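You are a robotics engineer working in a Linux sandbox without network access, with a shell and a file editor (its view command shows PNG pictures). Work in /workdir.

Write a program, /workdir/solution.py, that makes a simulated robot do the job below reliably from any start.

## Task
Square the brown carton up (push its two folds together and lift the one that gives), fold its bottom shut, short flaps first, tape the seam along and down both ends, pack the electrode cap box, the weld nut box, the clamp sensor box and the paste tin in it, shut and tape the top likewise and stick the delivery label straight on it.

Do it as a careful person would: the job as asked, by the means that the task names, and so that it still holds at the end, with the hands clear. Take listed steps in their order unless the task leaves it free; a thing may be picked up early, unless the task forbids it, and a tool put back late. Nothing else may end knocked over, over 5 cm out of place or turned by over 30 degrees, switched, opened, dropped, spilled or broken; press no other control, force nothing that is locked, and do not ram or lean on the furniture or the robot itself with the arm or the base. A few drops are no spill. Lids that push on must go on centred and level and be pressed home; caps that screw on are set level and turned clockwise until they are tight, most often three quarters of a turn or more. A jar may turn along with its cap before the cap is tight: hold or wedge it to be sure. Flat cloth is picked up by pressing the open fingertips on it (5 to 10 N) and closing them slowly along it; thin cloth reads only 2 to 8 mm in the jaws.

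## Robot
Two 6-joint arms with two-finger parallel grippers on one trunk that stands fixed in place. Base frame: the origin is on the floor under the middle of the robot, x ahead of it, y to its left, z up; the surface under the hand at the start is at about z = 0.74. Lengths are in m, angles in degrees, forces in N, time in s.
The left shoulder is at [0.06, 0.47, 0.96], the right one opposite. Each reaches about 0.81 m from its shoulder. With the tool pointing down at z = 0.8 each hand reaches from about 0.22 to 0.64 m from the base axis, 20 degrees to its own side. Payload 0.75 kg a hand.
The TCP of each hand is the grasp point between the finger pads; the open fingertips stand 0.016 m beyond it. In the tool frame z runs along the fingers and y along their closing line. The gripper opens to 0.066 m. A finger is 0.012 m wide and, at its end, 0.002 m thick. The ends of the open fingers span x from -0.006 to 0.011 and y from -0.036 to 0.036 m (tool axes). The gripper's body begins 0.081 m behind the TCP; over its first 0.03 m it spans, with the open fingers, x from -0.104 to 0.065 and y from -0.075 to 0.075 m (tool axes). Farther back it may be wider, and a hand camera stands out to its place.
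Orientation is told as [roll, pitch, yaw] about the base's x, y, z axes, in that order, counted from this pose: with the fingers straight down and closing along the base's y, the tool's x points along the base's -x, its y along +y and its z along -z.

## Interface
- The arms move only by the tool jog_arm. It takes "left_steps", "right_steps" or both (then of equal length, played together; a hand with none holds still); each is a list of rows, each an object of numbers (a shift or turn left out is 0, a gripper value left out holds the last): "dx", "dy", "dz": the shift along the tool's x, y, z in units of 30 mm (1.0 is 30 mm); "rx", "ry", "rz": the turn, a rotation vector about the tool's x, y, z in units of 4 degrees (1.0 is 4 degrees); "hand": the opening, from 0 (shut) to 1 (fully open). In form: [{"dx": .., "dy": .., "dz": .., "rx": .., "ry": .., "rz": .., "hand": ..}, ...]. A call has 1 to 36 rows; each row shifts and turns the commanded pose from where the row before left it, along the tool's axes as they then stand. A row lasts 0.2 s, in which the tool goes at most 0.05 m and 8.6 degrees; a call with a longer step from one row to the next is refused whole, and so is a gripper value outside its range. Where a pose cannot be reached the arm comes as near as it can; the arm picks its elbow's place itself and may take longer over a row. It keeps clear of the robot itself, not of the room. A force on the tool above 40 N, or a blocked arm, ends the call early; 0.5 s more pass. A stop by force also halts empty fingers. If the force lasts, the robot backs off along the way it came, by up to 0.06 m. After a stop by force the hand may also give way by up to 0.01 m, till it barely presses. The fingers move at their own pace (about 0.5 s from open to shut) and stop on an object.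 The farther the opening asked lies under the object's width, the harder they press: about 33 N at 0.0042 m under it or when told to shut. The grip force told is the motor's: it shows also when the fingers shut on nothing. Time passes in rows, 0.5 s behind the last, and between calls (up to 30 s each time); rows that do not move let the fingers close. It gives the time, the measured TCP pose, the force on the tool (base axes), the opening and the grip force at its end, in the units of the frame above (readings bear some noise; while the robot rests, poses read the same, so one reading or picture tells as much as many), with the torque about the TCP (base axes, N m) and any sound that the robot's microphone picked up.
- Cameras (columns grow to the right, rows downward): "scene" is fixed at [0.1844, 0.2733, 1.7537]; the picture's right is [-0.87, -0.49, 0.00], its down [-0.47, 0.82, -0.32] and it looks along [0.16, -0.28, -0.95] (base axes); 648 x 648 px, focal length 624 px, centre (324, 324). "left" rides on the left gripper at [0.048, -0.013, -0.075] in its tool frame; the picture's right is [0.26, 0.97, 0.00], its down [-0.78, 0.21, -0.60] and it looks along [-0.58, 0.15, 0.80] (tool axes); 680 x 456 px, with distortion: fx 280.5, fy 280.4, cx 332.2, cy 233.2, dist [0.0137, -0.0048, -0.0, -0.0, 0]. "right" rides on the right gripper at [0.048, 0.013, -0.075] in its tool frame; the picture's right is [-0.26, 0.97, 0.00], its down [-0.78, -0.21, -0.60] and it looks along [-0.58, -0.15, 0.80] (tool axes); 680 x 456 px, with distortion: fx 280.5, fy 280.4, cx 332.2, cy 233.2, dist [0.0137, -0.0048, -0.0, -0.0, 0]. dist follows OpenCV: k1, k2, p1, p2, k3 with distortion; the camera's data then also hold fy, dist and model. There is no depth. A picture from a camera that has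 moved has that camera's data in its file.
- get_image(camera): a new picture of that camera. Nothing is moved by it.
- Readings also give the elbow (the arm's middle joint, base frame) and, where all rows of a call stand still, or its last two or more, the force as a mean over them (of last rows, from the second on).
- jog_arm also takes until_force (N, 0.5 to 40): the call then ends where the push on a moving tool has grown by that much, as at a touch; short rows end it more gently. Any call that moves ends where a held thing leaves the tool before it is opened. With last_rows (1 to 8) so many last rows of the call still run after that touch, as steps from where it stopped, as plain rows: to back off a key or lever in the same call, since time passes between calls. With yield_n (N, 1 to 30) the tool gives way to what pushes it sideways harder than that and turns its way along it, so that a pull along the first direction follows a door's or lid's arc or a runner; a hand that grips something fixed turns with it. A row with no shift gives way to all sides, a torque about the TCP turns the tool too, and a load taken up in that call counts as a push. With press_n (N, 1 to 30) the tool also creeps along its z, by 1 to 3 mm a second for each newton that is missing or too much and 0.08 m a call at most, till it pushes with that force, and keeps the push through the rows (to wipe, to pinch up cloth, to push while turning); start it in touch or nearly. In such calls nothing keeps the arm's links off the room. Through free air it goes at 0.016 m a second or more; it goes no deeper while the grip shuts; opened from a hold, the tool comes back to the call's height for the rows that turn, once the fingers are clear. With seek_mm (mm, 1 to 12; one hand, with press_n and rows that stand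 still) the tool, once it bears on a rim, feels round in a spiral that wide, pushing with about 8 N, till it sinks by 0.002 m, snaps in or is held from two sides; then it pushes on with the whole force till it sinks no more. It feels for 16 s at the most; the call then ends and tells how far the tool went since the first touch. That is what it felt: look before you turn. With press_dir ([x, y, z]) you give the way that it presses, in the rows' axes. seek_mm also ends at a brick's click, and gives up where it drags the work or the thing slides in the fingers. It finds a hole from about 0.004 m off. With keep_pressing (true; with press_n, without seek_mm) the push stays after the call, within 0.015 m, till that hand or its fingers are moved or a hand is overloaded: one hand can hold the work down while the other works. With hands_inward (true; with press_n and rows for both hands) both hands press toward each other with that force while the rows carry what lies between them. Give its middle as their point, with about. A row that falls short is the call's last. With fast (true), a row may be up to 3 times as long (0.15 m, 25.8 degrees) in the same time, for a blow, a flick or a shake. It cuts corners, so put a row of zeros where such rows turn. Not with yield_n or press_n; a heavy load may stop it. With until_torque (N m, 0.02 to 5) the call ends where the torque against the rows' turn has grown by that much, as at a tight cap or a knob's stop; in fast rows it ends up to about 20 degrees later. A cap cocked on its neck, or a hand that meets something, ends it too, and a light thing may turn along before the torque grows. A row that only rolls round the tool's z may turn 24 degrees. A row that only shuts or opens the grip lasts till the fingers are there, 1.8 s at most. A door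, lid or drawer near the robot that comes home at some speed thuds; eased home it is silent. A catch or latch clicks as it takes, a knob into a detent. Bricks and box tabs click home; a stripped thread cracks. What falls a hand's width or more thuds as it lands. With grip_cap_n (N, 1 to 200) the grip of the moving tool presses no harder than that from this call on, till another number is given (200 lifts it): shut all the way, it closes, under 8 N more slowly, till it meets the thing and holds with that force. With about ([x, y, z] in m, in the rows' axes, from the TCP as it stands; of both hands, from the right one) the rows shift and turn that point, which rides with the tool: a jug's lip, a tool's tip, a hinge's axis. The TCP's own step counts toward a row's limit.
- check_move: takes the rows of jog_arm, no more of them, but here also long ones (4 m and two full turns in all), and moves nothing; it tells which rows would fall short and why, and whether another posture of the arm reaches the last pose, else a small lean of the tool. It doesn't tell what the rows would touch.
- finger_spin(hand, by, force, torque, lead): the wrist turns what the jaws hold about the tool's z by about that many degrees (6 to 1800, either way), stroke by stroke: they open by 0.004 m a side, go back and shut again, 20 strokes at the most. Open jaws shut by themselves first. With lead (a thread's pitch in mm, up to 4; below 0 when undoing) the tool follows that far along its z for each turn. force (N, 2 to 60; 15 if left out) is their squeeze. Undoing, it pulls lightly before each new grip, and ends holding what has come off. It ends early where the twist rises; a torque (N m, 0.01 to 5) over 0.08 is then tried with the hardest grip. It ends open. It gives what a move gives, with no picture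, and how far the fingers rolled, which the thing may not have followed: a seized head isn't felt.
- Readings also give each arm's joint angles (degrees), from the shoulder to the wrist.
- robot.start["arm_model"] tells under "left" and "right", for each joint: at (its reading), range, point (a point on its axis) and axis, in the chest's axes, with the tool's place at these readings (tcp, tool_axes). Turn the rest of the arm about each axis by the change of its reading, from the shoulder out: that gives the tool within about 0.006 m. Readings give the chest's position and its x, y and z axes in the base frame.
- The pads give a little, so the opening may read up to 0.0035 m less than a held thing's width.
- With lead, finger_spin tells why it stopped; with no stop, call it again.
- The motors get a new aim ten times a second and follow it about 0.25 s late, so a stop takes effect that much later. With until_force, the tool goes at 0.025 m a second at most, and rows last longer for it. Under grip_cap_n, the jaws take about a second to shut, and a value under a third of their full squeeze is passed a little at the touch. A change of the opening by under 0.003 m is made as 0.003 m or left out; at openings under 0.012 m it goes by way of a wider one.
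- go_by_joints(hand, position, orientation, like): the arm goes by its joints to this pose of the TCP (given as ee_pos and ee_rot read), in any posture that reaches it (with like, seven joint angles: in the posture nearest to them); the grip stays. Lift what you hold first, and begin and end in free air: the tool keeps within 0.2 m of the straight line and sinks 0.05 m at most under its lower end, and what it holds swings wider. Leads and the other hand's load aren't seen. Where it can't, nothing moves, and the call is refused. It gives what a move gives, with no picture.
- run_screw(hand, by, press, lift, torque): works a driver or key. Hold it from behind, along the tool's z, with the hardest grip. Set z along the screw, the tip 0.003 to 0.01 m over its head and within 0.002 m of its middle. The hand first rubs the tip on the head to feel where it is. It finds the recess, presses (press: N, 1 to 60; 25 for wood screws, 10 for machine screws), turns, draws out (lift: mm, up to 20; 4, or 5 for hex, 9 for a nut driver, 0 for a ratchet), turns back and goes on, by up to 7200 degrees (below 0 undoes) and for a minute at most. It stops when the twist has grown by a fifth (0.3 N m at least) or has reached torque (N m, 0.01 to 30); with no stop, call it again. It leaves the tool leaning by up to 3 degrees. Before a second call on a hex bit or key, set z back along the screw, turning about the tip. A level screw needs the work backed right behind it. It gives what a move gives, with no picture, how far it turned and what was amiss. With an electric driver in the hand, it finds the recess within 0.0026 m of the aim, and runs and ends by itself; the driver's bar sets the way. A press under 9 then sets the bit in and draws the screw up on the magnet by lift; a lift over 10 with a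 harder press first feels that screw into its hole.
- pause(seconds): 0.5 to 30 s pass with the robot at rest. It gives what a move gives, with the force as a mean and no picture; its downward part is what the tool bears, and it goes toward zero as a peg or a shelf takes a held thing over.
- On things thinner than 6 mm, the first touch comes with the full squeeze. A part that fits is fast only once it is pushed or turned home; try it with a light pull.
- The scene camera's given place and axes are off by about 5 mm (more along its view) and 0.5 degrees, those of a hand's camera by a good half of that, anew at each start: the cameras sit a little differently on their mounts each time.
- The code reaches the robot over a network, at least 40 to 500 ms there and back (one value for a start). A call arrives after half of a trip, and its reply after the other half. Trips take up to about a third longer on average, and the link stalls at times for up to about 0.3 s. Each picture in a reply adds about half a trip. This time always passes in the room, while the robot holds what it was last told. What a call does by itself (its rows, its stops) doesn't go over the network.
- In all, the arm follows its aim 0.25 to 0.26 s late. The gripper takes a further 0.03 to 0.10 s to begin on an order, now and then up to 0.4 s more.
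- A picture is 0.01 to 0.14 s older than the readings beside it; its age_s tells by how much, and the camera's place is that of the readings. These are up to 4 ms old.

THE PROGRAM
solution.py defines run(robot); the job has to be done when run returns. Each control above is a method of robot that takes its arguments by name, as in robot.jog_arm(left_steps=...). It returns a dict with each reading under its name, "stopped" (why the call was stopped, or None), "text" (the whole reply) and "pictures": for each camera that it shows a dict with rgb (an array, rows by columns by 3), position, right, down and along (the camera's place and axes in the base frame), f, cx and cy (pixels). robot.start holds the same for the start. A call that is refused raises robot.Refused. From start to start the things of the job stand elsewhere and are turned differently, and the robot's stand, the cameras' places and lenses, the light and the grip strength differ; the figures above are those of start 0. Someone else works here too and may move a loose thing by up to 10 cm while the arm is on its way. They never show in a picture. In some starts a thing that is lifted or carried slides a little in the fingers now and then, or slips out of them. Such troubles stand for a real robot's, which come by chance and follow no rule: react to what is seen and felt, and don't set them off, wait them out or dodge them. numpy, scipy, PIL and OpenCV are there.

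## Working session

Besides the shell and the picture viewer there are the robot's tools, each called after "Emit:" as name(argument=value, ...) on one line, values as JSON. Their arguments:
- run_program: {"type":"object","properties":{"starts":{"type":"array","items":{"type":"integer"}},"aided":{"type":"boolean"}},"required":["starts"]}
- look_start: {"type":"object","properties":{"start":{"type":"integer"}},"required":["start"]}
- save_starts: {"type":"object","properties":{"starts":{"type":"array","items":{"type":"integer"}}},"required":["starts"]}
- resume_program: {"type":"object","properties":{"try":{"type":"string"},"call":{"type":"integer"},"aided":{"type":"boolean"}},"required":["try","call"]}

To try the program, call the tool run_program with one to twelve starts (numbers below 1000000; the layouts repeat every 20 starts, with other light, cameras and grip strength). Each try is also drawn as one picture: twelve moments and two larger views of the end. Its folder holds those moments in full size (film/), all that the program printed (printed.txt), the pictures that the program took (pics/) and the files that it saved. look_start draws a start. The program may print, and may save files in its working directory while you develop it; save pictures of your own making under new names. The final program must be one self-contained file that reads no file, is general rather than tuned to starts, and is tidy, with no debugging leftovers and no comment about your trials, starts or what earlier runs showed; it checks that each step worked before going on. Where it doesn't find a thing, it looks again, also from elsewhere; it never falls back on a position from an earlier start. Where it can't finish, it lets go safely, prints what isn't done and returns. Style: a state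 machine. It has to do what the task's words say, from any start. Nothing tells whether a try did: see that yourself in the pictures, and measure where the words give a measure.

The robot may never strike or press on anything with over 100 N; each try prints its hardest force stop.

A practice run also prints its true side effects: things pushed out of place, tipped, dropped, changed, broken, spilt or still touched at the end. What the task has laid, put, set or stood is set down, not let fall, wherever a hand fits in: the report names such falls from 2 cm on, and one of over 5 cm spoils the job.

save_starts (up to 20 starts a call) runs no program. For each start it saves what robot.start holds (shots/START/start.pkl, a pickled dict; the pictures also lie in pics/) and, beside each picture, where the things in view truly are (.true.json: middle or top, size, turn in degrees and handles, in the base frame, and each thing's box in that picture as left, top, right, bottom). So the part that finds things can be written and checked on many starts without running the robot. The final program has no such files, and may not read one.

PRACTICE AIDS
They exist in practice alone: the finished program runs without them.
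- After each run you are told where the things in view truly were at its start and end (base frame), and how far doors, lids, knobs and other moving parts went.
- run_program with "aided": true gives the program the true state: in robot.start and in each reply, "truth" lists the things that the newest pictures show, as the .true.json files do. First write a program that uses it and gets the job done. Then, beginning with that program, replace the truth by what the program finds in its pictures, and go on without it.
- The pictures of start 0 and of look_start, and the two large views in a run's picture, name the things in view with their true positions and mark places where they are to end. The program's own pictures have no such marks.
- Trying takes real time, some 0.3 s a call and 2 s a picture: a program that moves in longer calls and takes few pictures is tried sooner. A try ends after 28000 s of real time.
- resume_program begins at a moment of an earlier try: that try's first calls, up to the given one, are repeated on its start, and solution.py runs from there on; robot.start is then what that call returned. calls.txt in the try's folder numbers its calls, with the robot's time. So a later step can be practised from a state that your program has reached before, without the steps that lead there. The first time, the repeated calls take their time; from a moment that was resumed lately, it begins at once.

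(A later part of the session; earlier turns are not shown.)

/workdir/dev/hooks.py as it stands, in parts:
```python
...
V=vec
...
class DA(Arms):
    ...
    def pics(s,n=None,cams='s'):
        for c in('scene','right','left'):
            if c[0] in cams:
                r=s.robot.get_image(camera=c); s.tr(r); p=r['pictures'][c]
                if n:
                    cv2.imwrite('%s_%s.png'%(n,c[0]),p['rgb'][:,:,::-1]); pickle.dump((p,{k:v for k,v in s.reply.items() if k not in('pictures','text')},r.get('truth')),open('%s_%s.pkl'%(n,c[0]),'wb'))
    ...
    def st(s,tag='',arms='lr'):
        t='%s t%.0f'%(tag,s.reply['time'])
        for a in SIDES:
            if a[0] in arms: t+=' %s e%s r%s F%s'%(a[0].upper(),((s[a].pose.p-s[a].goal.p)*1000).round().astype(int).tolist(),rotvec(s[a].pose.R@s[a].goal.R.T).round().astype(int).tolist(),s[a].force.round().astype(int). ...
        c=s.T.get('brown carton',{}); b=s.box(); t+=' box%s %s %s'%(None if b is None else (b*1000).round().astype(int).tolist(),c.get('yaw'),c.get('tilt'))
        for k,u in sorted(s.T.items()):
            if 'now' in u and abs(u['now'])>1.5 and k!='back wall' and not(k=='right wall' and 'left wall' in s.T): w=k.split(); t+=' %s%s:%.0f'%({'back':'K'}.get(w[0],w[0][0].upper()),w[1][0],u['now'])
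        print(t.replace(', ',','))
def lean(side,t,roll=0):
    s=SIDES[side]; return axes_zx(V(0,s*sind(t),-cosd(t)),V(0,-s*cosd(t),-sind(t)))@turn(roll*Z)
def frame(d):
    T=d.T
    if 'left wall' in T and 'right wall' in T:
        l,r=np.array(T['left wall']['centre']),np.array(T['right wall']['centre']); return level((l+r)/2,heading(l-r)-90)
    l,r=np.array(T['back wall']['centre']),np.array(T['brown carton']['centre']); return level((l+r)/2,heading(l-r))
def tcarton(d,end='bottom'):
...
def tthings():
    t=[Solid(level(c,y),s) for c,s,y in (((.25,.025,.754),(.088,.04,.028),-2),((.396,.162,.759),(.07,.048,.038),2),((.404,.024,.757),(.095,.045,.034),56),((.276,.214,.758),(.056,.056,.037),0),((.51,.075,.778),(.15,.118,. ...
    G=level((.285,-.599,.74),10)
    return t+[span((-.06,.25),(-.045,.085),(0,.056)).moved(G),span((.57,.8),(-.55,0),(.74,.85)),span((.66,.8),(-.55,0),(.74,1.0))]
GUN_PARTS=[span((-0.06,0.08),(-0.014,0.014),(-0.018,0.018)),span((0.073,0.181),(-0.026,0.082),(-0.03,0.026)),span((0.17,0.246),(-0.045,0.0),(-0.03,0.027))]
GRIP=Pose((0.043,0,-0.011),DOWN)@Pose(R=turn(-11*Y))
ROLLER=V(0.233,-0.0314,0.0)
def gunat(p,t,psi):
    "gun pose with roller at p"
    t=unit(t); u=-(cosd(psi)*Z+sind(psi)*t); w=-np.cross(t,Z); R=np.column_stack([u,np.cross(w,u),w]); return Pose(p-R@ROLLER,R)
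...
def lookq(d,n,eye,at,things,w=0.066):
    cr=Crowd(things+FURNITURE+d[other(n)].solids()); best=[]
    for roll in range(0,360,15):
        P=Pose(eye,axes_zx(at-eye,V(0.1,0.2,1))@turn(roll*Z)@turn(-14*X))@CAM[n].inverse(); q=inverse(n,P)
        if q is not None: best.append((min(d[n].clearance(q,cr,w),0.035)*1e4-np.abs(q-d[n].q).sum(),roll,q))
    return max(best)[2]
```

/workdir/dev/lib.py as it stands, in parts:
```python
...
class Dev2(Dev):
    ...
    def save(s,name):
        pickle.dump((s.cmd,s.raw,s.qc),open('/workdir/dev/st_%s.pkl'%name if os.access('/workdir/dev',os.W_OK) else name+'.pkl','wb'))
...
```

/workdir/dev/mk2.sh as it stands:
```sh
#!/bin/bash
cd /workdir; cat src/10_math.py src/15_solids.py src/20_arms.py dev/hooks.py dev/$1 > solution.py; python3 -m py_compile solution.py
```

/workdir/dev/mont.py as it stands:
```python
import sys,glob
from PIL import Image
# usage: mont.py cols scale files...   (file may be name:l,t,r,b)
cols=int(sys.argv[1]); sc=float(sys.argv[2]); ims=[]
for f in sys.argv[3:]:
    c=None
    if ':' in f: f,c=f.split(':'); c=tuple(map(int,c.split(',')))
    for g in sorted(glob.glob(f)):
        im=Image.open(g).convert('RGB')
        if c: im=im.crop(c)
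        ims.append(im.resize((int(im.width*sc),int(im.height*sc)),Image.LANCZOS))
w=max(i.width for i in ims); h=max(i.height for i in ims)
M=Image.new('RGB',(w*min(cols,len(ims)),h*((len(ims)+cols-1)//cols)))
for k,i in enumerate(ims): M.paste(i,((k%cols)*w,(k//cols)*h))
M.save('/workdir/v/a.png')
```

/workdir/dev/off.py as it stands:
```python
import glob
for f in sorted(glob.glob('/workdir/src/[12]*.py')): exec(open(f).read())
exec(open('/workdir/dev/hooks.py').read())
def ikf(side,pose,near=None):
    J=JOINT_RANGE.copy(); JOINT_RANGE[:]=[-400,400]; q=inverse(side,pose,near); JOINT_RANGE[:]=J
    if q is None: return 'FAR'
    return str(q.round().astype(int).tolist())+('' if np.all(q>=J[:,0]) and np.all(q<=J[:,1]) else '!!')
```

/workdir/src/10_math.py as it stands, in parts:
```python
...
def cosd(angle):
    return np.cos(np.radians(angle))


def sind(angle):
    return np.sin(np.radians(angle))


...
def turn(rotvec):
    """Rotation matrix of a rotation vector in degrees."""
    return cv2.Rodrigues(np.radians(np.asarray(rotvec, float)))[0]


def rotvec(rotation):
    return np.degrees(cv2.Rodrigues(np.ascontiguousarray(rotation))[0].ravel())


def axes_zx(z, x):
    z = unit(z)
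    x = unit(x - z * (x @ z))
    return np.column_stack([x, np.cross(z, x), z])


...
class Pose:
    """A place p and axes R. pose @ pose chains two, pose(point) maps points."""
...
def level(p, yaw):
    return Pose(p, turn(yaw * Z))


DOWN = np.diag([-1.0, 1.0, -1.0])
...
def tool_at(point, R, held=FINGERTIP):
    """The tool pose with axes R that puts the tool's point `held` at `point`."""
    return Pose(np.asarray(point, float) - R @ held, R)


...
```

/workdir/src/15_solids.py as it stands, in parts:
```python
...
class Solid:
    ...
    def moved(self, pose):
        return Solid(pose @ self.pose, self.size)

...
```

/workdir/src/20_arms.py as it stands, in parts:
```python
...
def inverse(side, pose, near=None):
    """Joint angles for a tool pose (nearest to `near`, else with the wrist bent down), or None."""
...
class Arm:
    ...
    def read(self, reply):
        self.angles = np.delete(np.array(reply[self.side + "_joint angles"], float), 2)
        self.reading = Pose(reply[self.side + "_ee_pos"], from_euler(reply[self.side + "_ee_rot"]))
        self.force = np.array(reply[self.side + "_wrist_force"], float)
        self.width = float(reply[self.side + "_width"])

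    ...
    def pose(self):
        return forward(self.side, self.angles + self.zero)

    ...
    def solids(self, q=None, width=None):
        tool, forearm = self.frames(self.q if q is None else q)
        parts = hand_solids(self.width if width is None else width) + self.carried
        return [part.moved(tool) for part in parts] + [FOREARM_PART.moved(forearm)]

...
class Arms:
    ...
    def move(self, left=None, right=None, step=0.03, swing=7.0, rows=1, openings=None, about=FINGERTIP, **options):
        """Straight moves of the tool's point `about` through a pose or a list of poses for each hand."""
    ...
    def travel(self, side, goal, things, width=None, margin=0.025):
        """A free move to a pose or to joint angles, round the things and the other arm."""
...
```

Emit:
resume_program(try="042_start7", call=113, aided=true)

```text
start 7: the program ran to its end; ended at 206 s after 18 calls; force stops 0; side effects: spares gun is still touched; picture: runs/043_start7/film.png
truly, at the start (base frame, m): brown carton middle [0.335, -0.165, 0.742], turned -90.0 degrees; electrode cap box middle [0.25, 0.025, 0.754], turned -2.0 degrees; brown carton inside top [0.29, -0.165, 0.828], turned -90.0 degrees; weld nut box middle [0.396, 0.162, 0.759], turned -178.0 degrees; clamp sensor box middle [0.402, 0.024, 0.757], turned 55.0 degrees; paste tin middle [0.276, 0.214, 0.758], turned 58.0 degrees; delivery label middle [0.5, 0.075, 0.815], turned -90.0 degrees; brown carton back top flap middle [0.429, -0.335, 0.752], turned to 0.0 degrees (shut 90.0, open 0.0); brown carton back wall middle [0.335, -0.335, 0.752], turned to 178.0 degrees (shut 90.0, open 0.0); leaflet middle [0.669, -0.27, 0.873], turned -90.0 degrees; brown carton front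 top flap middle [0.429, -0.165, 0.742], turned to 0.0 degrees (shut 90.0, open 0.0); brown carton left top flap middle [0.425, -0.13, 0.749], turned to 0.0 degrees (shut 90.0, open 0.0); brown carton left wall middle [0.335, -0.13, 0.749], turned to 2.0 degrees (shut 90.0, open 0.0); brown carton back bottom flap middle [0.241, -0.335, 0.752], turned to 0.0 degrees (shut 90.0, open 0.0); red tape gun middle [0.374, -0.566, 0.769], turned 10.0 degrees; brown carton front bottom flap middle [0.241, -0.165, 0.742], turned to 0.0 degrees (shut 90.0, open 0.0)
truly, at the end (base frame, m): brown carton middle [0.232, -0.179, 0.89], turned -88.0 degrees; electrode cap box middle [0.25, 0.025, 0.754], turned -2.0 degrees; brown carton inside top [0.319, -0.171, 0.935], turned -88.0 degrees; weld nut box middle [0.396, 0.162, 0.759], turned -178.0 degrees; clamp sensor box middle [0.404, 0.024, 0.757], turned 56.0 degrees; paste tin middle [0.276, 0.214, 0.758], turned 58.0 degrees; delivery label middle [0.5, 0.075, 0.815], turned -90.0 degrees; red tape gun middle [0.318, -0.128, 1.071], turned 101.0 degrees; brown carton left wall middle [0.315, -0.057, 0.875], turned to 89.1 degrees (shut 90.0, open 0.0); brown carton left bottom flap middle [0.316, -0.094, 0.927], turned to 90.0 degrees (shut 90.0, open 0.0); brown carton left top flap middle [0.316, -0.069, 0.785], turned to 0.0 degrees (shut 90.0, open 0.0); brown carton back bottom flap middle [0.363, -0.171, 0.941], turned to 90.3 degrees (shut 90.0, open 0.0); brown carton front bottom flap middle [0.275, -0.171, 0.94], turned to 90.2 degrees (shut 90.0, open 0.0); brown carton right bottom flap middle [0.322, -0.25, 0.947], turned to 90.0 degrees (shut 90.0, open 0.0); brown carton back wall middle [0.406, -0.177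, 0.891], turned to 90.9 degrees (shut 90.0, open 0.0); brown carton front top flap middle [0.234, -0.191, 0.797], turned to 1.7 degrees (shut 90.0, open 0.0)
truly, parts that move: brown carton back top flap turns from 90 (shut) to 0 (open) degrees: 0 at the start, 0 to 0 on the way, 0 at the end; brown carton back wall turns from 90 (shut) to 0 (open) degrees: 178 at the start, 90.9 to 178 on the way, 90.9 at the end; brown carton front top flap turns from 90 (shut) to 0 (open) degrees: 0 at the start, -1.1 to 2.6 on the way, 1.7 at the end; brown carton left top flap turns from 90 (shut) to 0 (open) degrees: 0 at the start, 0 to 0 on the way, 0 at the end; brown carton left wall turns from 90 (shut) to 0 (open) degrees: 2 at the start, 2 to 89.1 on the way, 89.1 at the end; brown carton back bottom flap turns from 90 (shut) to 0 (open) degrees: 0 at the start, 0 to 90.3 on the way, 90.3 at the end; brown carton front bottom flap turns from 90 (shut) to 0 (open) degrees: 0 at the start, 0 to 90.3 on the way, 90.2 at the end; brown carton left bottom flap turns from 90 (shut) to 0 (open) degrees: 90 at the start, 90 to 90 on the way, 90 at the end
   grip [ 0.0414 -0.0027 -0.0115] [-0.1 -2.4 -5.3] roller [ 0.0003 -0.0914  0.0675] w 0.0208
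  NOTE heard: rip
psi0 t187 R e[0,0,-5] r[1,1,0] F[1,6,5] box[324,-198,876] -88.0 90 Kb:90 Fb:90 Lb:90 Lw:89 Rb:90
   grip [ 0.0423 -0.0031 -0.0116] [ 0.  -2.3  0. ] roller [-0.0028 -0.0649  0.0658] w 0.0194
  NOTE heard: rip
-4 t189 R e[-2,0,-1] r[2,0,1] F[0,-8,7] box[324,-198,876] -88.0 90 Kb:90 Fb:90 Lb:90 Lw:89 Rb:90
   grip [ 0.0429 -0.0022 -0.012 ] [-0.  -2.6 -0.1] roller [-0.0008 -0.0334  0.0664] w 0.0194
  NOTE heard: rip, rip
2 t192 R e[-1,1,-1] r[2,0,0] F[0,-7,5] box[324,-198,876] -88.0 90 Kb:90 Fb:90 Lb:90 Lw:89 Rb:90
   grip [ 0.0426 -0.0035 -0.0117] [ 0.  -2.5  0.6] roller [-0.001   0.028   0.0661] w 0.0194
free t194 R e[-2,4,-2] r[3,0,0] F[-1,2,5] box[318,-197,876] -88.0 90 Kb:90 Fb:90 Ft:3 Lb:90 Lw:89 Rb:90
  NOTE heard: rip
0.06 t201 R e[-1,1,-2] r[3,0,1] F[1,-7,6] box[320,-197,876] -88.0 90 Kb:90 Fb:90 Ft:2 Lb:90 Lw:89 Rb:90
  NOTE heard: rip
0.1 t203 R e[-1,1,-2] r[3,0,1] F[1,-7,6] box[320,-196,876] -88.0 90 Kb:90 Fb:90 Ft:2 Lb:90 Lw:89 Rb:90
0.124 t204 R e[-3,3,-4] r[4,1,1] F[1,-8,4] box[319,-178,890] -88.0 90 Kb:90 Fb:90 Ft:2 Lb:90 Lw:89 Rb:90
   grip [ 0.0429 -0.0031 -0.0116] [ 0.  -2.2  0.4] roller [-0.0059  0.1389  0.0645] w 0.0194
```

```bash
cd /workdir; R=runs/043_start7; python3 dev/mont.py 2 1.0 $R/a_l.png $R/b_l.png; cp v/a.png v/b.png;  python3 dev/mont.py 2 2.3 $R/a_s.png:240,190,540,490 $R/b_s.png:240,190,540,490; python3 -c "
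from PIL import Image
a=Image.open('/workdir/v/a.png');b=Image.open('/workdir/v/b.png');m=Image.new('RGB',(1380,a.height+b.height));m.paste(b,(0,0));m.paste(a,(0,b.height));m.save('/workdir/v/a.png')"; cat $R/calls.txt | tail -19 | tr '\n' ';'
```

```text
113 183.4 s jog_arm;114 183.9 s get_image;115 184.3 s get_image;116 186.6 s jog_arm;117 187.0 s get_image;118 188.7 s jog_arm;119 189.0 s get_image;120 191.6 s jog_arm;121 191.9 s get_image;122 194.4 s jog_arm;123 198.1 s jog_arm;124 198.3 s get_image;125 198.8 s get_image;126 200.8 s jog_arm;127 202.6 s jog_arm;128 204.1 s jog_arm;129 204.4 s get_image;130 205.0 s get_image;131 205.4 s get_image;
```

View /workdir/v/a.png

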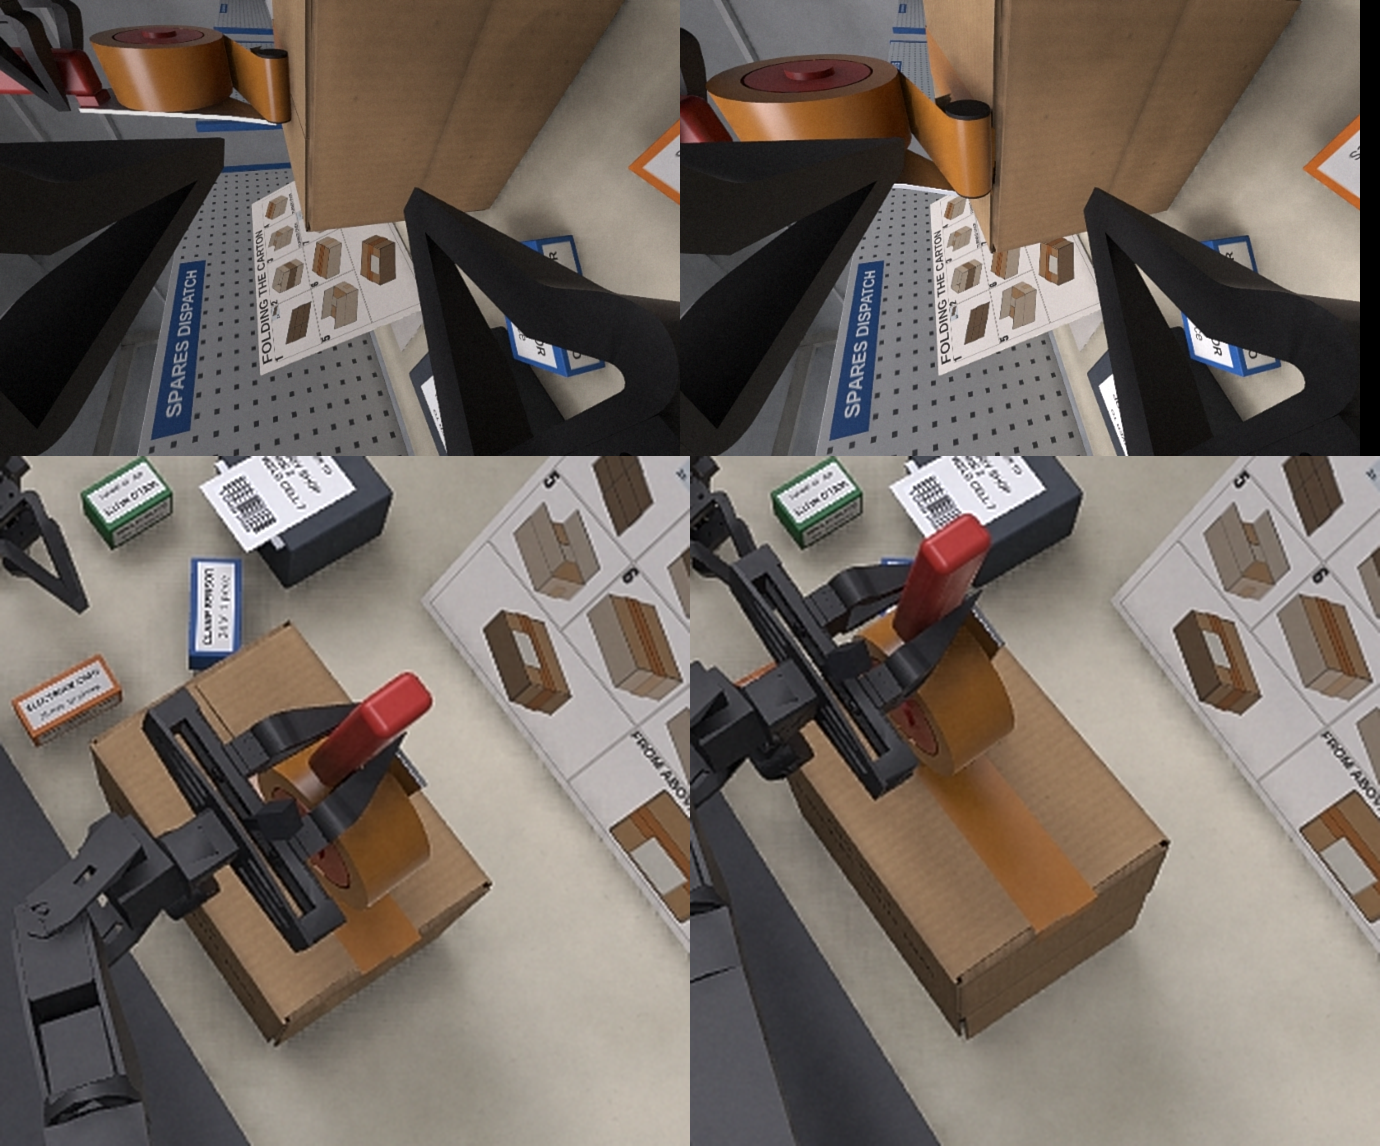

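```bash
cd /workdir; cat >> dev/hooks.py <<'E'
class TG:
    def __init__(s,d,B): s.d=d; s.B=B; d.right.carried=[p.moved(GRIP.inverse()) for p in GUN_PARTS]
    def cal(s,use=True):
        d=s.d; d.pics(); g=d.T['red tape gun']; h=np.array(g['handles'][0]); c=np.array(g['centre']); T=d.right.pose
        w=np.cross(c-h,T.R[:,1]); R=axes_zx(w,c-h)@turn(-10.5*Z); P=Pose(h,R).inverse()@T
        print('   grip',P.p,rotvec(P.R@DOWN.T).round(1),'roller',s.B.inverse()(Pose(h,R)(ROLLER)),'w %.4f'%d.right.width)
        if use: s.G=P; d.right.point=P.inverse()(ROLLER)
    def at(s,y,z,psi): return gunat(s.B(0,y,z),s.B.R[:,1],psi)@s.G
    def go(s,L,f,**k): s.d.move(right=[s.at(*l) for l in L],about=s.d.right.point,pushes={'right':s.B.R@V(0,*f)},**k)
E
cat > dev/e21.py <<'E'
def run(robot):
    d=DA(robot,7,43)
    d.pics(); B=frame(d); g=TG(d,B); g.cal()
    W=tcarton(d).solids()+tthings()[:5]
    H=lambda z: tool_at(B(0.066,0.095,0.053+z),B.R@turn(-32*Z)@lean('left',66))
    d.travel('left',H(0.025),W,0,0.015); d.move(left=H(0.003),step=0.006,pushes={'left':-12*Z}); d.st('hold','l')
    g.go([(0.124,0.065,0)],(1,-7),step=0.01); d.st('edge','r')
    for A in ((20,40),(60,90)):
        g.go([(0.124+0.012*sind(a),0.053+0.012*cosd(a),a*2/3) for a in A],(-4*sind(A[1]),-5*cosd(A[1])-1.5)); d.st('corner','r')
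    g.go([(0.136,-0.015,60)],(-4,-2),step=0.008); d.st('down'); g.cal(0); d.pics('a','sr')
    for psi in (50,44,38,32):
        n=max(0,-(0.012+0.012*cosd(psi-90)+0.026*sind(psi-90)))
        g.go([(0.136+n,-0.015,psi)],(-2,-2),swing=3); d.st(psi,'r')
    g.cal(0); d.pics('b','sr')
E
dev/mk2.sh e21.py
```

```text
(no output)
```

Emit:
resume_program(try="043_start7", call=122, aided=true)

```text
start 7: the program ran to its end; ended at 218 s after 18 calls; force stops 0; side effects: spares back bottom is still touched; spares gun is still touched; picture: runs/044_start7/film.png
truly, at the start (base frame, m): brown carton middle [0.335, -0.165, 0.742], turned -90.0 degrees; electrode cap box middle [0.25, 0.025, 0.754], turned -2.0 degrees; brown carton inside top [0.29, -0.165, 0.828], turned -90.0 degrees; weld nut box middle [0.396, 0.162, 0.759], turned -178.0 degrees; clamp sensor box middle [0.402, 0.024, 0.757], turned 55.0 degrees; paste tin middle [0.276, 0.214, 0.758], turned 58.0 degrees; delivery label middle [0.5, 0.075, 0.815], turned -90.0 degrees; brown carton back top flap middle [0.429, -0.335, 0.752], turned to 0.0 degrees (shut 90.0, open 0.0); brown carton back wall middle [0.335, -0.335, 0.752], turned to 178.0 degrees (shut 90.0, open 0.0); leaflet middle [0.669, -0.27, 0.873], turned -90.0 degrees; brown carton front top flap middle [0.429, -0.165, 0.742], turned to 0.0 degrees (shut 90.0, open 0.0); brown carton left top flap middle [0.425, -0.13, 0.749], turned to 0.0 degrees (shut 90.0, open 0.0); brown carton left wall middle [0.335, -0.13, 0.749], turned to 2.0 degrees (shut 90.0, open 0.0); brown carton back bottom flap middle [0.241, -0.335, 0.752], turned to 0.0 degrees (shut 90.0, open 0.0); red tape gun middle [0.374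, -0.566, 0.769], turned 10.0 degrees; brown carton front bottom flap middle [0.241, -0.165, 0.742], turned to 0.0 degrees (shut 90.0, open 0.0)
truly, at the end (base frame, m): brown carton middle [0.241, -0.224, 0.876], turned -84.0 degrees; electrode cap box middle [0.25, 0.025, 0.754], turned -2.0 degrees; brown carton inside top [0.328, -0.215, 0.921], turned -84.0 degrees; weld nut box middle [0.396, 0.162, 0.759], turned -178.0 degrees; clamp sensor box middle [0.404, 0.024, 0.757], turned 56.0 degrees; paste tin middle [0.276, 0.214, 0.758], turned 58.0 degrees; delivery label middle [0.5, 0.075, 0.815], turned -90.0 degrees; red tape gun middle [0.313, -0.028, 0.998], turned -93.0 degrees; brown carton left bottom flap middle [0.318, -0.138, 0.923], turned to 89.9 degrees (shut 90.0, open 0.0); brown carton left wall middle [0.314, -0.095, 0.876], turned to 89.1 degrees (shut 90.0, open 0.0); brown carton back bottom flap middle [0.371, -0.212, 0.927], turned to 90.2 degrees (shut 90.0, open 0.0); brown carton back wall middle [0.414, -0.207, 0.876], turned to 90.9 degrees (shut 90.0, open 0.0); brown carton front bottom flap middle [0.284, -0.219, 0.927], turned to 90.2 degrees (shut 90.0, open 0.0); brown carton right bottom flap middle [0.337, -0.294, 0.923], turned to 89.9 degrees (shut 90.0, open 0.0); brown carton front top flap middle [0.242, -0.224, 0.783], turned to 1.1 degrees (shut 90.0, open 0.0); brown carton right wall middle [0.342, -0.337, 0.877], turned to 89.1 degrees (shut 90.0, open 0.0)
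truly, parts that move: brown carton back top flap turns from 90 (shut) to 0 (open) degrees: 0 at the start, 0 to 0 on the way, -0 at the end; brown carton back wall turns from 90 (shut) to 0 (open) degrees: 178 at the start, 90.9 to 178 on the way, 90.9 at the end; brown carton front top flap turns from 90 (shut) to 0 (open) degrees: 0 at the start, -1 to 2.6 on the way, 1.1 at the end; brown carton left top flap turns from 90 (shut) to 0 (open) degrees: 0 at the start, 0 to 0 on the way, 0 at the end; brown carton left wall turns from 90 (shut) to 0 (open) degrees: 2 at the start, 2 to 89.1 on the way, 89.1 at the end; brown carton back bottom flap turns from 90 (shut) to 0 (open) degrees: 0 at the start, 0 to 90.3 on the way, 90.2 at the end; brown carton front bottom flap turns from 90 (shut) to 0 (open) degrees: 0 at the start, 0 to 90.3 on the way, 90.2 at the end; brown carton left bottom flap turns from 90 (shut) to 0 (open) degrees: 90 at the start, 89.9 to 90 on the way, 89.9 at the end
   grip [ 0.0432 -0.0035 -0.0117] [ 0.  -2.2  0.1] roller [0.0008 0.0308 0.0658] w 0.0194
hold t200 L e[1,0,3] r[0,0,0] F[1,-1,18] box[318,-197,876] -88.0 90 Kb:90 Fb:90 Ft:2 Lb:90 Lw:89 Rb:90
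  NOTE heard: rip, rip
edge t203 R e[-1,0,-2] r[0,0,0] F[-1,-10,4] box[320,-196,876] -88.0 90 Kb:90 Fb:90 Ft:2 Lb:90 Lw:89 Rb:90
  NOTE heard: rip
corner t205 R e[0,-2,-5] r[1,0,0] F[0,-11,-1] box[320,-196,876] -88.0 90 Kb:90 Fb:90 Lb:90 Lw:89 Rb:90
corner t207 R e[-1,-3,2] r[2,0,0] F[-1,-15,0] box[321,-196,876] -88.0 90 Kb:90 Fb:90 Lb:90 Lw:89 Rb:90
down t209 L e[1,0,3] r[0,0,0] F[3,-2,17] R e[10,-8,-4] r[1,0,-2] F[0,2,-1] box[328,-216,876] -84.0 90 Kb:90 Fb:90 Lb:90 Lw:89 Rb:90
   grip [ 0.0404 -0.0026 -0.0126] [ 0.  -0.   0.4] roller [-0.0023  0.1283 -0.0234] w 0.0192
50 t212 R e[5,-5,-7] r[1,0,-1] F[2,22,-9] box[328,-216,876] -84.0 90 Kb:90 Fb:90 Lb:90 Lw:89 Rb:90
44 t214 R e[3,-3,-5] r[0,0,-1] F[1,21,-9] box[328,-216,876] -84.0 90 Kb:90 Fb:90 Lb:90 Lw:89 Rb:90
38 t215 R e[4,-4,-7] r[0,0,-1] F[2,20,-8] box[328,-216,876] -84.0 90 Kb:90 Fb:90 Lb:90 Lw:89 Rb:90
32 t216 R e[4,-4,-6] r[0,0,-1] F[1,19,-9] box[328,-216,876] -84.0 90 Kb:90 Fb:90 Lb:90 Lw:89 Rb:90
   grip [ 0.0414 -0.003  -0.0125] [ 0.  -0.3  0.9] roller [-0.005   0.1389 -0.0237] w 0.0192
```

```bash
cd /workdir; R=runs/044_start7; ls $R/film; python3 dev/mont.py 2 2.2 $R/a_s.png:190,130,500,440 $R/b_s.png:190,130,500,440; cat $R/calls.txt | tail -19 | tr '\n' ';'
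```

```text
00_181s.png
01_192s.png
02_195s.png
03_195s.png
04_195s.png
05_207s.png
06_210s.png
07_210s.png
08_216s.png
09_216s.png
10_217s.png
11_218s.png
122 194.4 s jog_arm;123 194.7 s get_image;124 195.2 s get_image;125 198.6 s jog_arm;126 200.2 s jog_arm;127 203.3 s jog_arm;128 204.8 s jog_arm;129 206.7 s jog_arm;130 209.4 s jog_arm;131 209.8 s get_image;132 210.2 s get_image;133 210.6 s get_image;134 212.4 s jog_arm;135 213.7 s jog_arm;136 214.9 s jog_arm;137 216.1 s jog_arm;138 216.4 s get_image;139 216.9 s get_image;140 217.3 s get_image;
```

View /workdir/v/a.png

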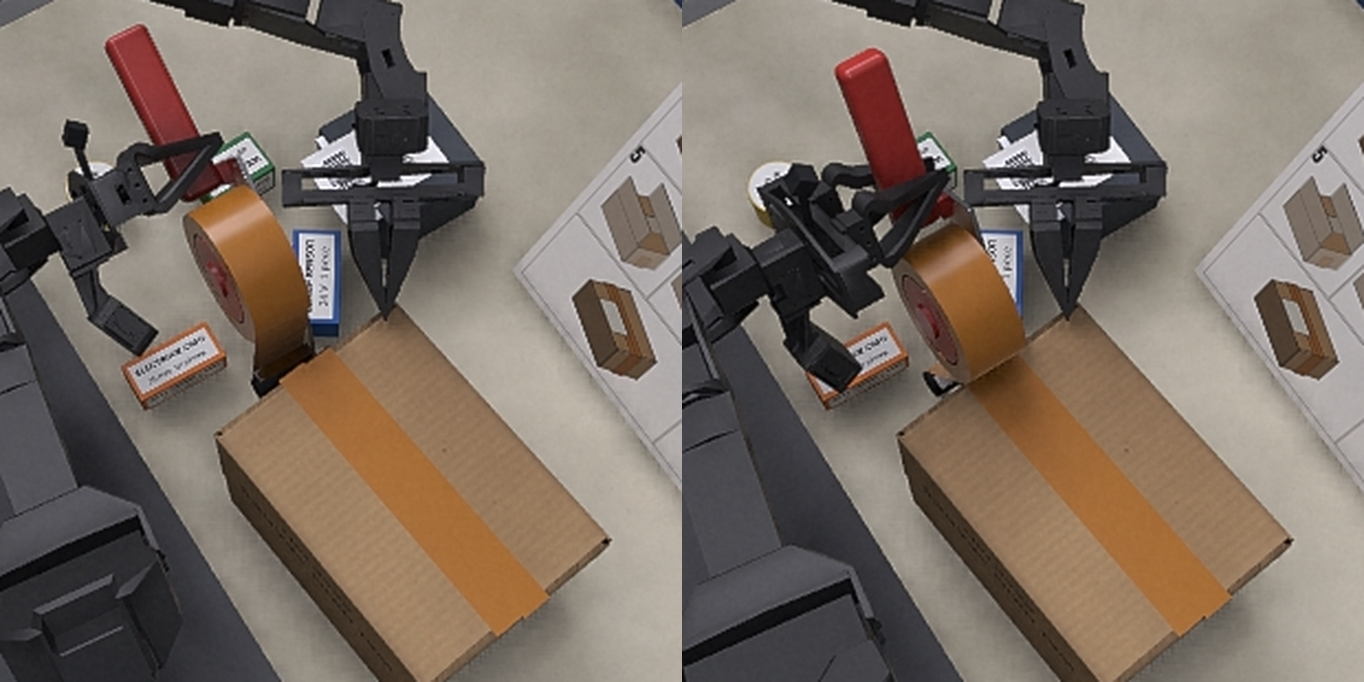

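```bash
cd /workdir; cat > dev/e22.py <<'E'
def run(robot):
    d=DA(robot,7,44)
    d.pics(); B=frame(d); g=TG(d,B); g.cal()
    W=tcarton(d).solids()+tthings()[:5]
    d.move(left=d.left.goal+V(0.01,0.02,0.03),step=0.01,pushes={'left':0*Z})
    d.travel('left',lookq(d,'left',V(0.41,0.03,0.88),B(0,0.13,0.02),W),W,0.066,0.015); d.pics('a','l')
    g.go([(0.19,0.0,30)],(0,0),step=0.008); d.st('out'); d.pics('b','sl')
    g.go([(0.19,0.1,10)],(0,0),step=0.012); d.st('up'); d.pics('c','sl')
E
dev/mk2.sh e22.py
```

```text
(no output)
```

Emit:
resume_program(try="044_start7", call=137, aided=true)

```text
start 7: the program crashed; ended at 219 s after 3 calls; force stops 0; side effects: spares gun is still touched; picture: runs/045_start7/film.png
truly, at the start (base frame, m): brown carton middle [0.335, -0.165, 0.742], turned -90.0 degrees; electrode cap box middle [0.25, 0.025, 0.754], turned -2.0 degrees; brown carton inside top [0.29, -0.165, 0.828], turned -90.0 degrees; weld nut box middle [0.396, 0.162, 0.759], turned -178.0 degrees; clamp sensor box middle [0.402, 0.024, 0.757], turned 55.0 degrees; paste tin middle [0.276, 0.214, 0.758], turned 58.0 degrees; delivery label middle [0.5, 0.075, 0.815], turned -90.0 degrees; brown carton back top flap middle [0.429, -0.335, 0.752], turned to 0.0 degrees (shut 90.0, open 0.0); brown carton back wall middle [0.335, -0.335, 0.752], turned to 178.0 degrees (shut 90.0, open 0.0); leaflet middle [0.669, -0.27, 0.873], turned -90.0 degrees; brown carton front top flap middle [0.429, -0.165, 0.742], turned to 0.0 degrees (shut 90.0, open 0.0); brown carton left top flap middle [0.425, -0.13, 0.749], turned to 0.0 degrees (shut 90.0, open 0.0); brown carton left wall middle [0.335, -0.13, 0.749], turned to 2.0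 degrees (shut 90.0, open 0.0); brown carton back bottom flap middle [0.241, -0.335, 0.752], turned to 0.0 degrees (shut 90.0, open 0.0); red tape gun middle [0.374, -0.566, 0.769], turned 10.0 degrees; brown carton front bottom flap middle [0.241, -0.165, 0.742], turned to 0.0 degrees (shut 90.0, open 0.0)
truly, at the end (base frame, m): brown carton middle [0.241, -0.224, 0.876], turned -84.0 degrees; electrode cap box middle [0.25, 0.025, 0.754], turned -2.0 degrees; brown carton inside top [0.328, -0.215, 0.921], turned -84.0 degrees; weld nut box middle [0.396, 0.162, 0.759], turned -178.0 degrees; clamp sensor box middle [0.404, 0.024, 0.757], turned 56.0 degrees; paste tin middle [0.276, 0.214, 0.758], turned 58.0 degrees; delivery label middle [0.5, 0.075, 0.815], turned -90.0 degrees; red tape gun middle [0.314, -0.029, 0.998], turned -93.0 degrees; brown carton left bottom flap middle [0.318, -0.138, 0.923], turned to 89.9 degrees (shut 90.0, open 0.0); brown carton left wall middle [0.314, -0.095, 0.876], turned to 89.1 degrees (shut 90.0, open 0.0); brown carton back bottom flap middle [0.371, -0.212, 0.927], turned to 90.2 degrees (shut 90.0, open 0.0); brown carton back wall middle [0.414, -0.207, 0.876], turned to 90.9 degrees (shut 90.0, open 0.0); brown carton front bottom flap middle [0.284, -0.22, 0.927], turned to 90.2 degrees (shut 90.0, open 0.0); brown carton right bottom flap middle [0.337, -0.294, 0.923], turned to 89.9 degrees (shut 90.0, open 0.0); label feeder middle [0.526, 0.075, 0.777], turned -90.0 degrees; brown carton front top flap middle [0.242, -0.224, 0.783], turned to 1.1 degrees (shut 90.0, open 0.0)
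truly, parts that move: brown carton back top flap turns from 90 (shut) to 0 (open) degrees: 0 at the start, 0 to 0 on the way, 0 at the end; brown carton back wall turns from 90 (shut) to 0 (open) degrees: 178 at the start, 90.9 to 178 on the way, 90.9 at the end; brown carton front top flap turns from 90 (shut) to 0 (open) degrees: 0 at the start, 0 to 2.6 on the way, 1.1 at the end; brown carton left top flap turns from 90 (shut) to 0 (open) degrees: 0 at the start, 0 to 0 on the way, 0 at the end; brown carton left wall turns from 90 (shut) to 0 (open) degrees: 2 at the start, 2 to 89.1 on the way, 89.1 at the end; brown carton back bottom flap turns from 90 (shut) to 0 (open) degrees: 0 at the start, 0 to 90.3 on the way, 90.2 at the end; brown carton front bottom flap turns from 90 (shut) to 0 (open) degrees: 0 at the start, 0 to 90.3 on the way, 90.2 at the end; brown carton left bottom flap turns from 90 (shut) to 0 (open) degrees: 90 at the start, 89.9 to 90 on the way, 89.9 at the end
   grip [ 0.0413 -0.0033 -0.0126] [ 0.  -0.3  0.5] roller [-0.0015  0.1573 -0.0235] w 0.0192
Traceback (most recent call last):
  File "solution.py", line 624, in run
    d.travel('left',lookq(d,'left',V(0.41,0.03,0.88),B(0,0.13,0.02),W),W,0.066,0.015); d.pics('a','l')
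    ~~~~~~~~^^^^^^^^^^^^^^^^^^^^^^^^^^^^^^^^^^^^^^^^^^^^^^^^^^^^^^^^^^^^^^^^^^^^^^^^^
  File "solution.py", line 515, in travel
    stops = find_route(arm, end, crowd, arm.width if width is None else width, margin)
  File "solution.py", line 392, in find_route
    raise Failed(f"there is no room where the {side} hand is to go")
<run_path>.Failed: there is no room where the left hand is to go
```

```bash
cd /workdir; R=runs/045_start7; python3 dev/mont.py 2 1 $R/a_l.png $R/b_l.png $R/c_l.png $R/c_s.png:0,60,648,516
```

```text
Traceback (most recent call last):
  File "/workdir/dev/mont.py", line 12, in <module>
    w=max(i.width for i in ims); h=max(i.height for i in ims)
ValueError: max() iterable argument is empty
```

View /workdir/v/a.png

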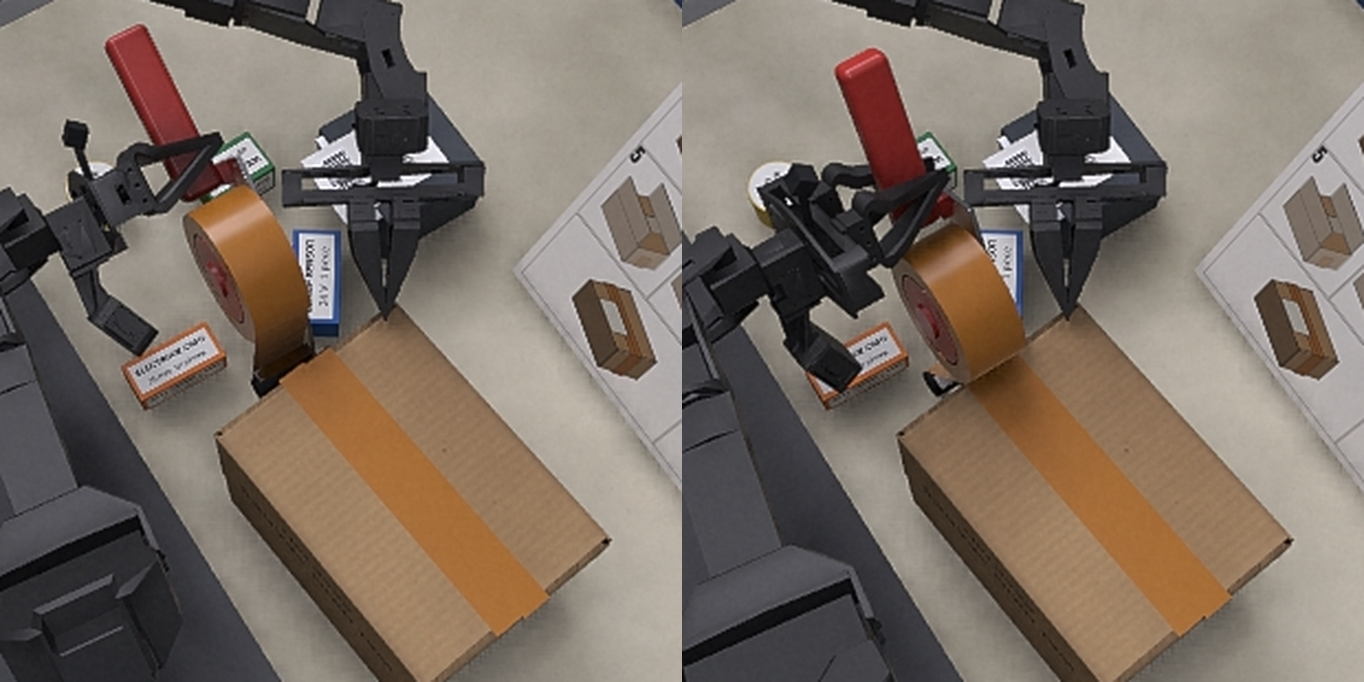

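```bash
cd /workdir; sed -i 's/V(0.41,0.03,0.88)/V(0.46,0.09,0.93)/' dev/e22.py; dev/mk2.sh e22.py
```

```text
(no output)
```

Emit:
resume_program(try="044_start7", call=137, aided=true)

```text
start 7: the program ran to its end; ended at 228 s after 11 calls; force stops 0; side effects: spares gun is still touched; picture: runs/046_start7/film.png
truly, at the start (base frame, m): brown carton middle [0.335, -0.165, 0.742], turned -90.0 degrees; electrode cap box middle [0.25, 0.025, 0.754], turned -2.0 degrees; brown carton inside top [0.29, -0.165, 0.828], turned -90.0 degrees; weld nut box middle [0.396, 0.162, 0.759], turned -178.0 degrees; clamp sensor box middle [0.402, 0.024, 0.757], turned 55.0 degrees; paste tin middle [0.276, 0.214, 0.758], turned 58.0 degrees; delivery label middle [0.5, 0.075, 0.815], turned -90.0 degrees; brown carton back top flap middle [0.429, -0.335, 0.752], turned to 0.0 degrees (shut 90.0, open 0.0); brown carton back wall middle [0.335, -0.335, 0.752], turned to 178.0 degrees (shut 90.0, open 0.0); leaflet middle [0.669, -0.27, 0.873], turned -90.0 degrees; brown carton front top flap middle [0.429, -0.165, 0.742], turned to 0.0 degrees (shut 90.0, open 0.0); brown carton left top flap middle [0.425, -0.13, 0.749], turned to 0.0 degrees (shut 90.0, open 0.0); brown carton left wall middle [0.335, -0.13, 0.749], turned to 2.0 degrees (shut 90.0, open 0.0); brown carton back bottom flap middle [0.241, -0.335, 0.752], turned to 0.0 degrees (shut 90.0, open 0.0); red tape gun middle [0.374, -0.566, 0.769], turned 10.0 degrees; brown carton front bottom flap middle [0.241, -0.165, 0.742], turned to 0.0 degrees (shut 90.0, open 0.0)
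truly, at the end (base frame, m): brown carton middle [0.241, -0.224, 0.876], turned -84.0 degrees; electrode cap box middle [0.25, 0.025, 0.754], turned -2.0 degrees; brown carton inside top [0.328, -0.215, 0.921], turned -84.0 degrees; clamp sensor box middle [0.404, 0.024, 0.757], turned 56.0 degrees; paste tin middle [0.276, 0.214, 0.758], turned 58.0 degrees; delivery label middle [0.5, 0.075, 0.815], turned -90.0 degrees; red tape gun middle [0.311, -0.05, 1.121], turned -84.0 degrees; brown carton left wall middle [0.314, -0.095, 0.876], turned to 89.1 degrees (shut 90.0, open 0.0); brown carton left bottom flap middle [0.318, -0.138, 0.923], turned to 89.9 degrees (shut 90.0, open 0.0); label feeder middle [0.526, 0.075, 0.777], turned -90.0 degrees; brown carton left top flap middle [0.314, -0.095, 0.787], turned to 0.0 degrees (shut 90.0, open 0.0); brown carton back wall middle [0.414, -0.207, 0.876], turned to 90.9 degrees (shut 90.0, open 0.0); brown carton back bottom flap middle [0.371, -0.212, 0.927], turned to 90.2 degrees (shut 90.0, open 0.0); brown carton front bottom flap middle [0.284, -0.22, 0.927], turned to 90.2 degrees (shut 90.0, open 0.0); brown carton back top flap middle [0.414, -0.207, 0.783], turned to -0.0 degrees (shut 90.0, open 0.0); brown carton right bottom flap middle [0.337, -0.294, 0.923], turned to 89.9 degrees (shut 90.0, open 0.0)
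truly, parts that move: brown carton back top flap turns from 90 (shut) to 0 (open) degrees: 0 at the start, 0 to 0 on the way, -0 at the end; brown carton back wall turns from 90 (shut) to 0 (open) degrees: 178 at the start, 90.9 to 178 on the way, 90.9 at the end; brown carton front top flap turns from 90 (shut) to 0 (open) degrees: 0 at the start, 0 to 1.1 on the way, 1.1 at the end; brown carton left top flap turns from 90 (shut) to 0 (open) degrees: 0 at the start, 0 to 0 on the way, 0 at the end; brown carton left wall turns from 90 (shut) to 0 (open) degrees: 2 at the start, 2 to 89.1 on the way, 89.1 at the end; brown carton back bottom flap turns from 90 (shut) to 0 (open) degrees: 0 at the start, 0 to 90.2 on the way, 90.2 at the end; brown carton front bottom flap turns from 90 (shut) to 0 (open) degrees: 0 at the start, 0 to 90.2 on the way, 90.2 at the end; brown carton left bottom flap turns from 90 (shut) to 0 (open) degrees: 90 at the start, 89.9 to 90 on the way, 89.9 at the end
   grip [ 0.0413 -0.0033 -0.0126] [ 0.  -0.3  0.5] roller [-0.0037  0.1567 -0.023 ] w 0.0192
out t223 L e[1,2,3] r[0,0,0] F[10,-8,-1] R e[0,-2,-2] r[1,0,0] F[-2,-17,-3] box[328,-216,876] -84.0 90 Kb:90 Fb:90 Lb:90 Lw:89
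up t227 L e[1,3,3] r[0,0,0] F[0,-1,-1] R e[0,0,-1] r[1,0,0] F[2,18,-4] box[328,-216,876] -84.0 90 Kb:90 Fb:90 Lb:90 Lw:89 Rb:90
```

```bash
cd /workdir; R=runs/046_start7; rm v/a.png; python3 dev/mont.py 2 1 $R/a_l.png $R/b_l.png $R/c_l.png $R/c_s.png:0,60,648,516
```

```text
(no output)
```

View /workdir/v/a.png

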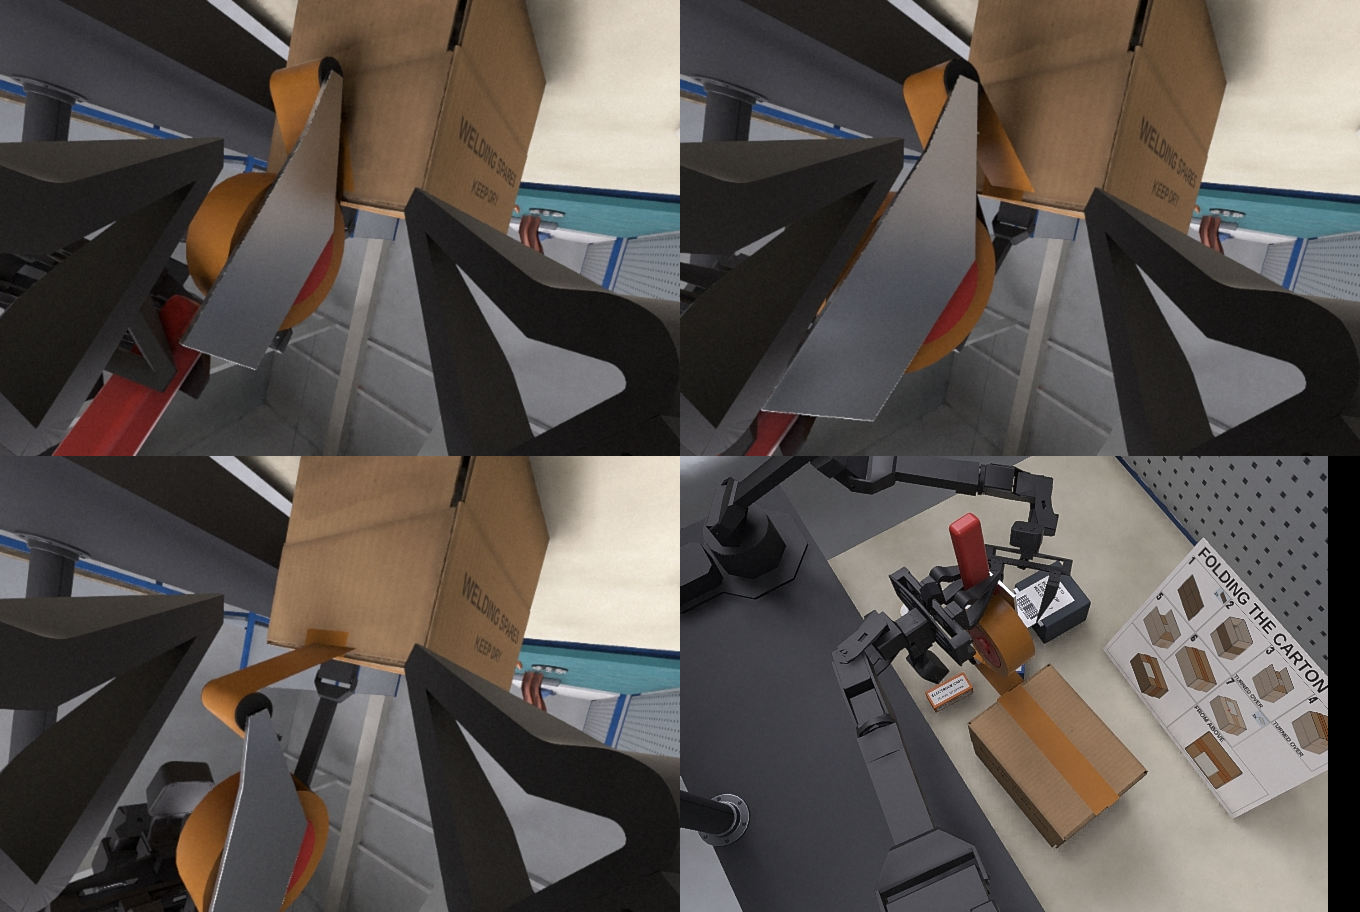

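```bash
cd /workdir; cat > dev/e21.py <<'E'
def run(robot):
    d=DA(robot,7,43)
    d.pics(); B=frame(d); g=TG(d,B); g.cal()
    W=tcarton(d).solids()+tthings()[:5]
    H=lambda z: tool_at(B(0.066,0.09,0.053+z),B.R@turn(-22*Z)@lean('left',56,-85))
    d.travel('left',H(0.025),W,0,0.015); d.move(left=H(0.003),step=0.006,pushes={'left':-15*Z}); d.st('hold','l')
    def rl(): return (B.inverse()(d.right.pose(d.right.point))*1000).round()
    g.go([(0.124,0.065,0)],(1,-7),step=0.01); d.st('edge','r')
    for A in ((15,30),(45,60),(75,90)):
        g.go([(0.124+0.012*sind(a),0.053+0.012*cosd(a),a*2/3) for a in A],(-3*sind(A[1]),-5*cosd(A[1])-1.5)); d.st('corner %s'%rl(),'r')
    for z in (0.04,0.025,0.01,-0.005):
        g.go([(0.136,z,60)],(-3,-2),step=0.005); d.st('down %s'%rl(),'r')
    g.cal(0)
    for psi in (50,44,38,32,26):
        n=max(0,-(0.012+0.012*cosd(psi-90)+0.026*sind(psi-90)))
        g.go([(0.136+n,-0.005,psi)],(-3,-2),swing=3); d.st('%d %s'%(psi,rl()),'r')
    g.cal(0); d.pics('b','s')
E
dev/mk2.sh e21.py; python3 - <<'E'
exec(open('/workdir/dev/off.py').read())
B=level((0.318,-0.197,0.876),2)
for r in (-85,85): P=tool_at(B(0.066,0.09,0.053+0.025),B.R@turn(-22*Z)@lean('left',56,r)); print(r,ikf('left',P),P.R[:,0])
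E
```

```text
-85 [47, 47, 51, 56, 63, 3] [-0.9194  0.3865 -0.0723]
85 [47, 47, 51, 56, 63, -167] [ 0.9528 -0.2949 -0.0723]
```

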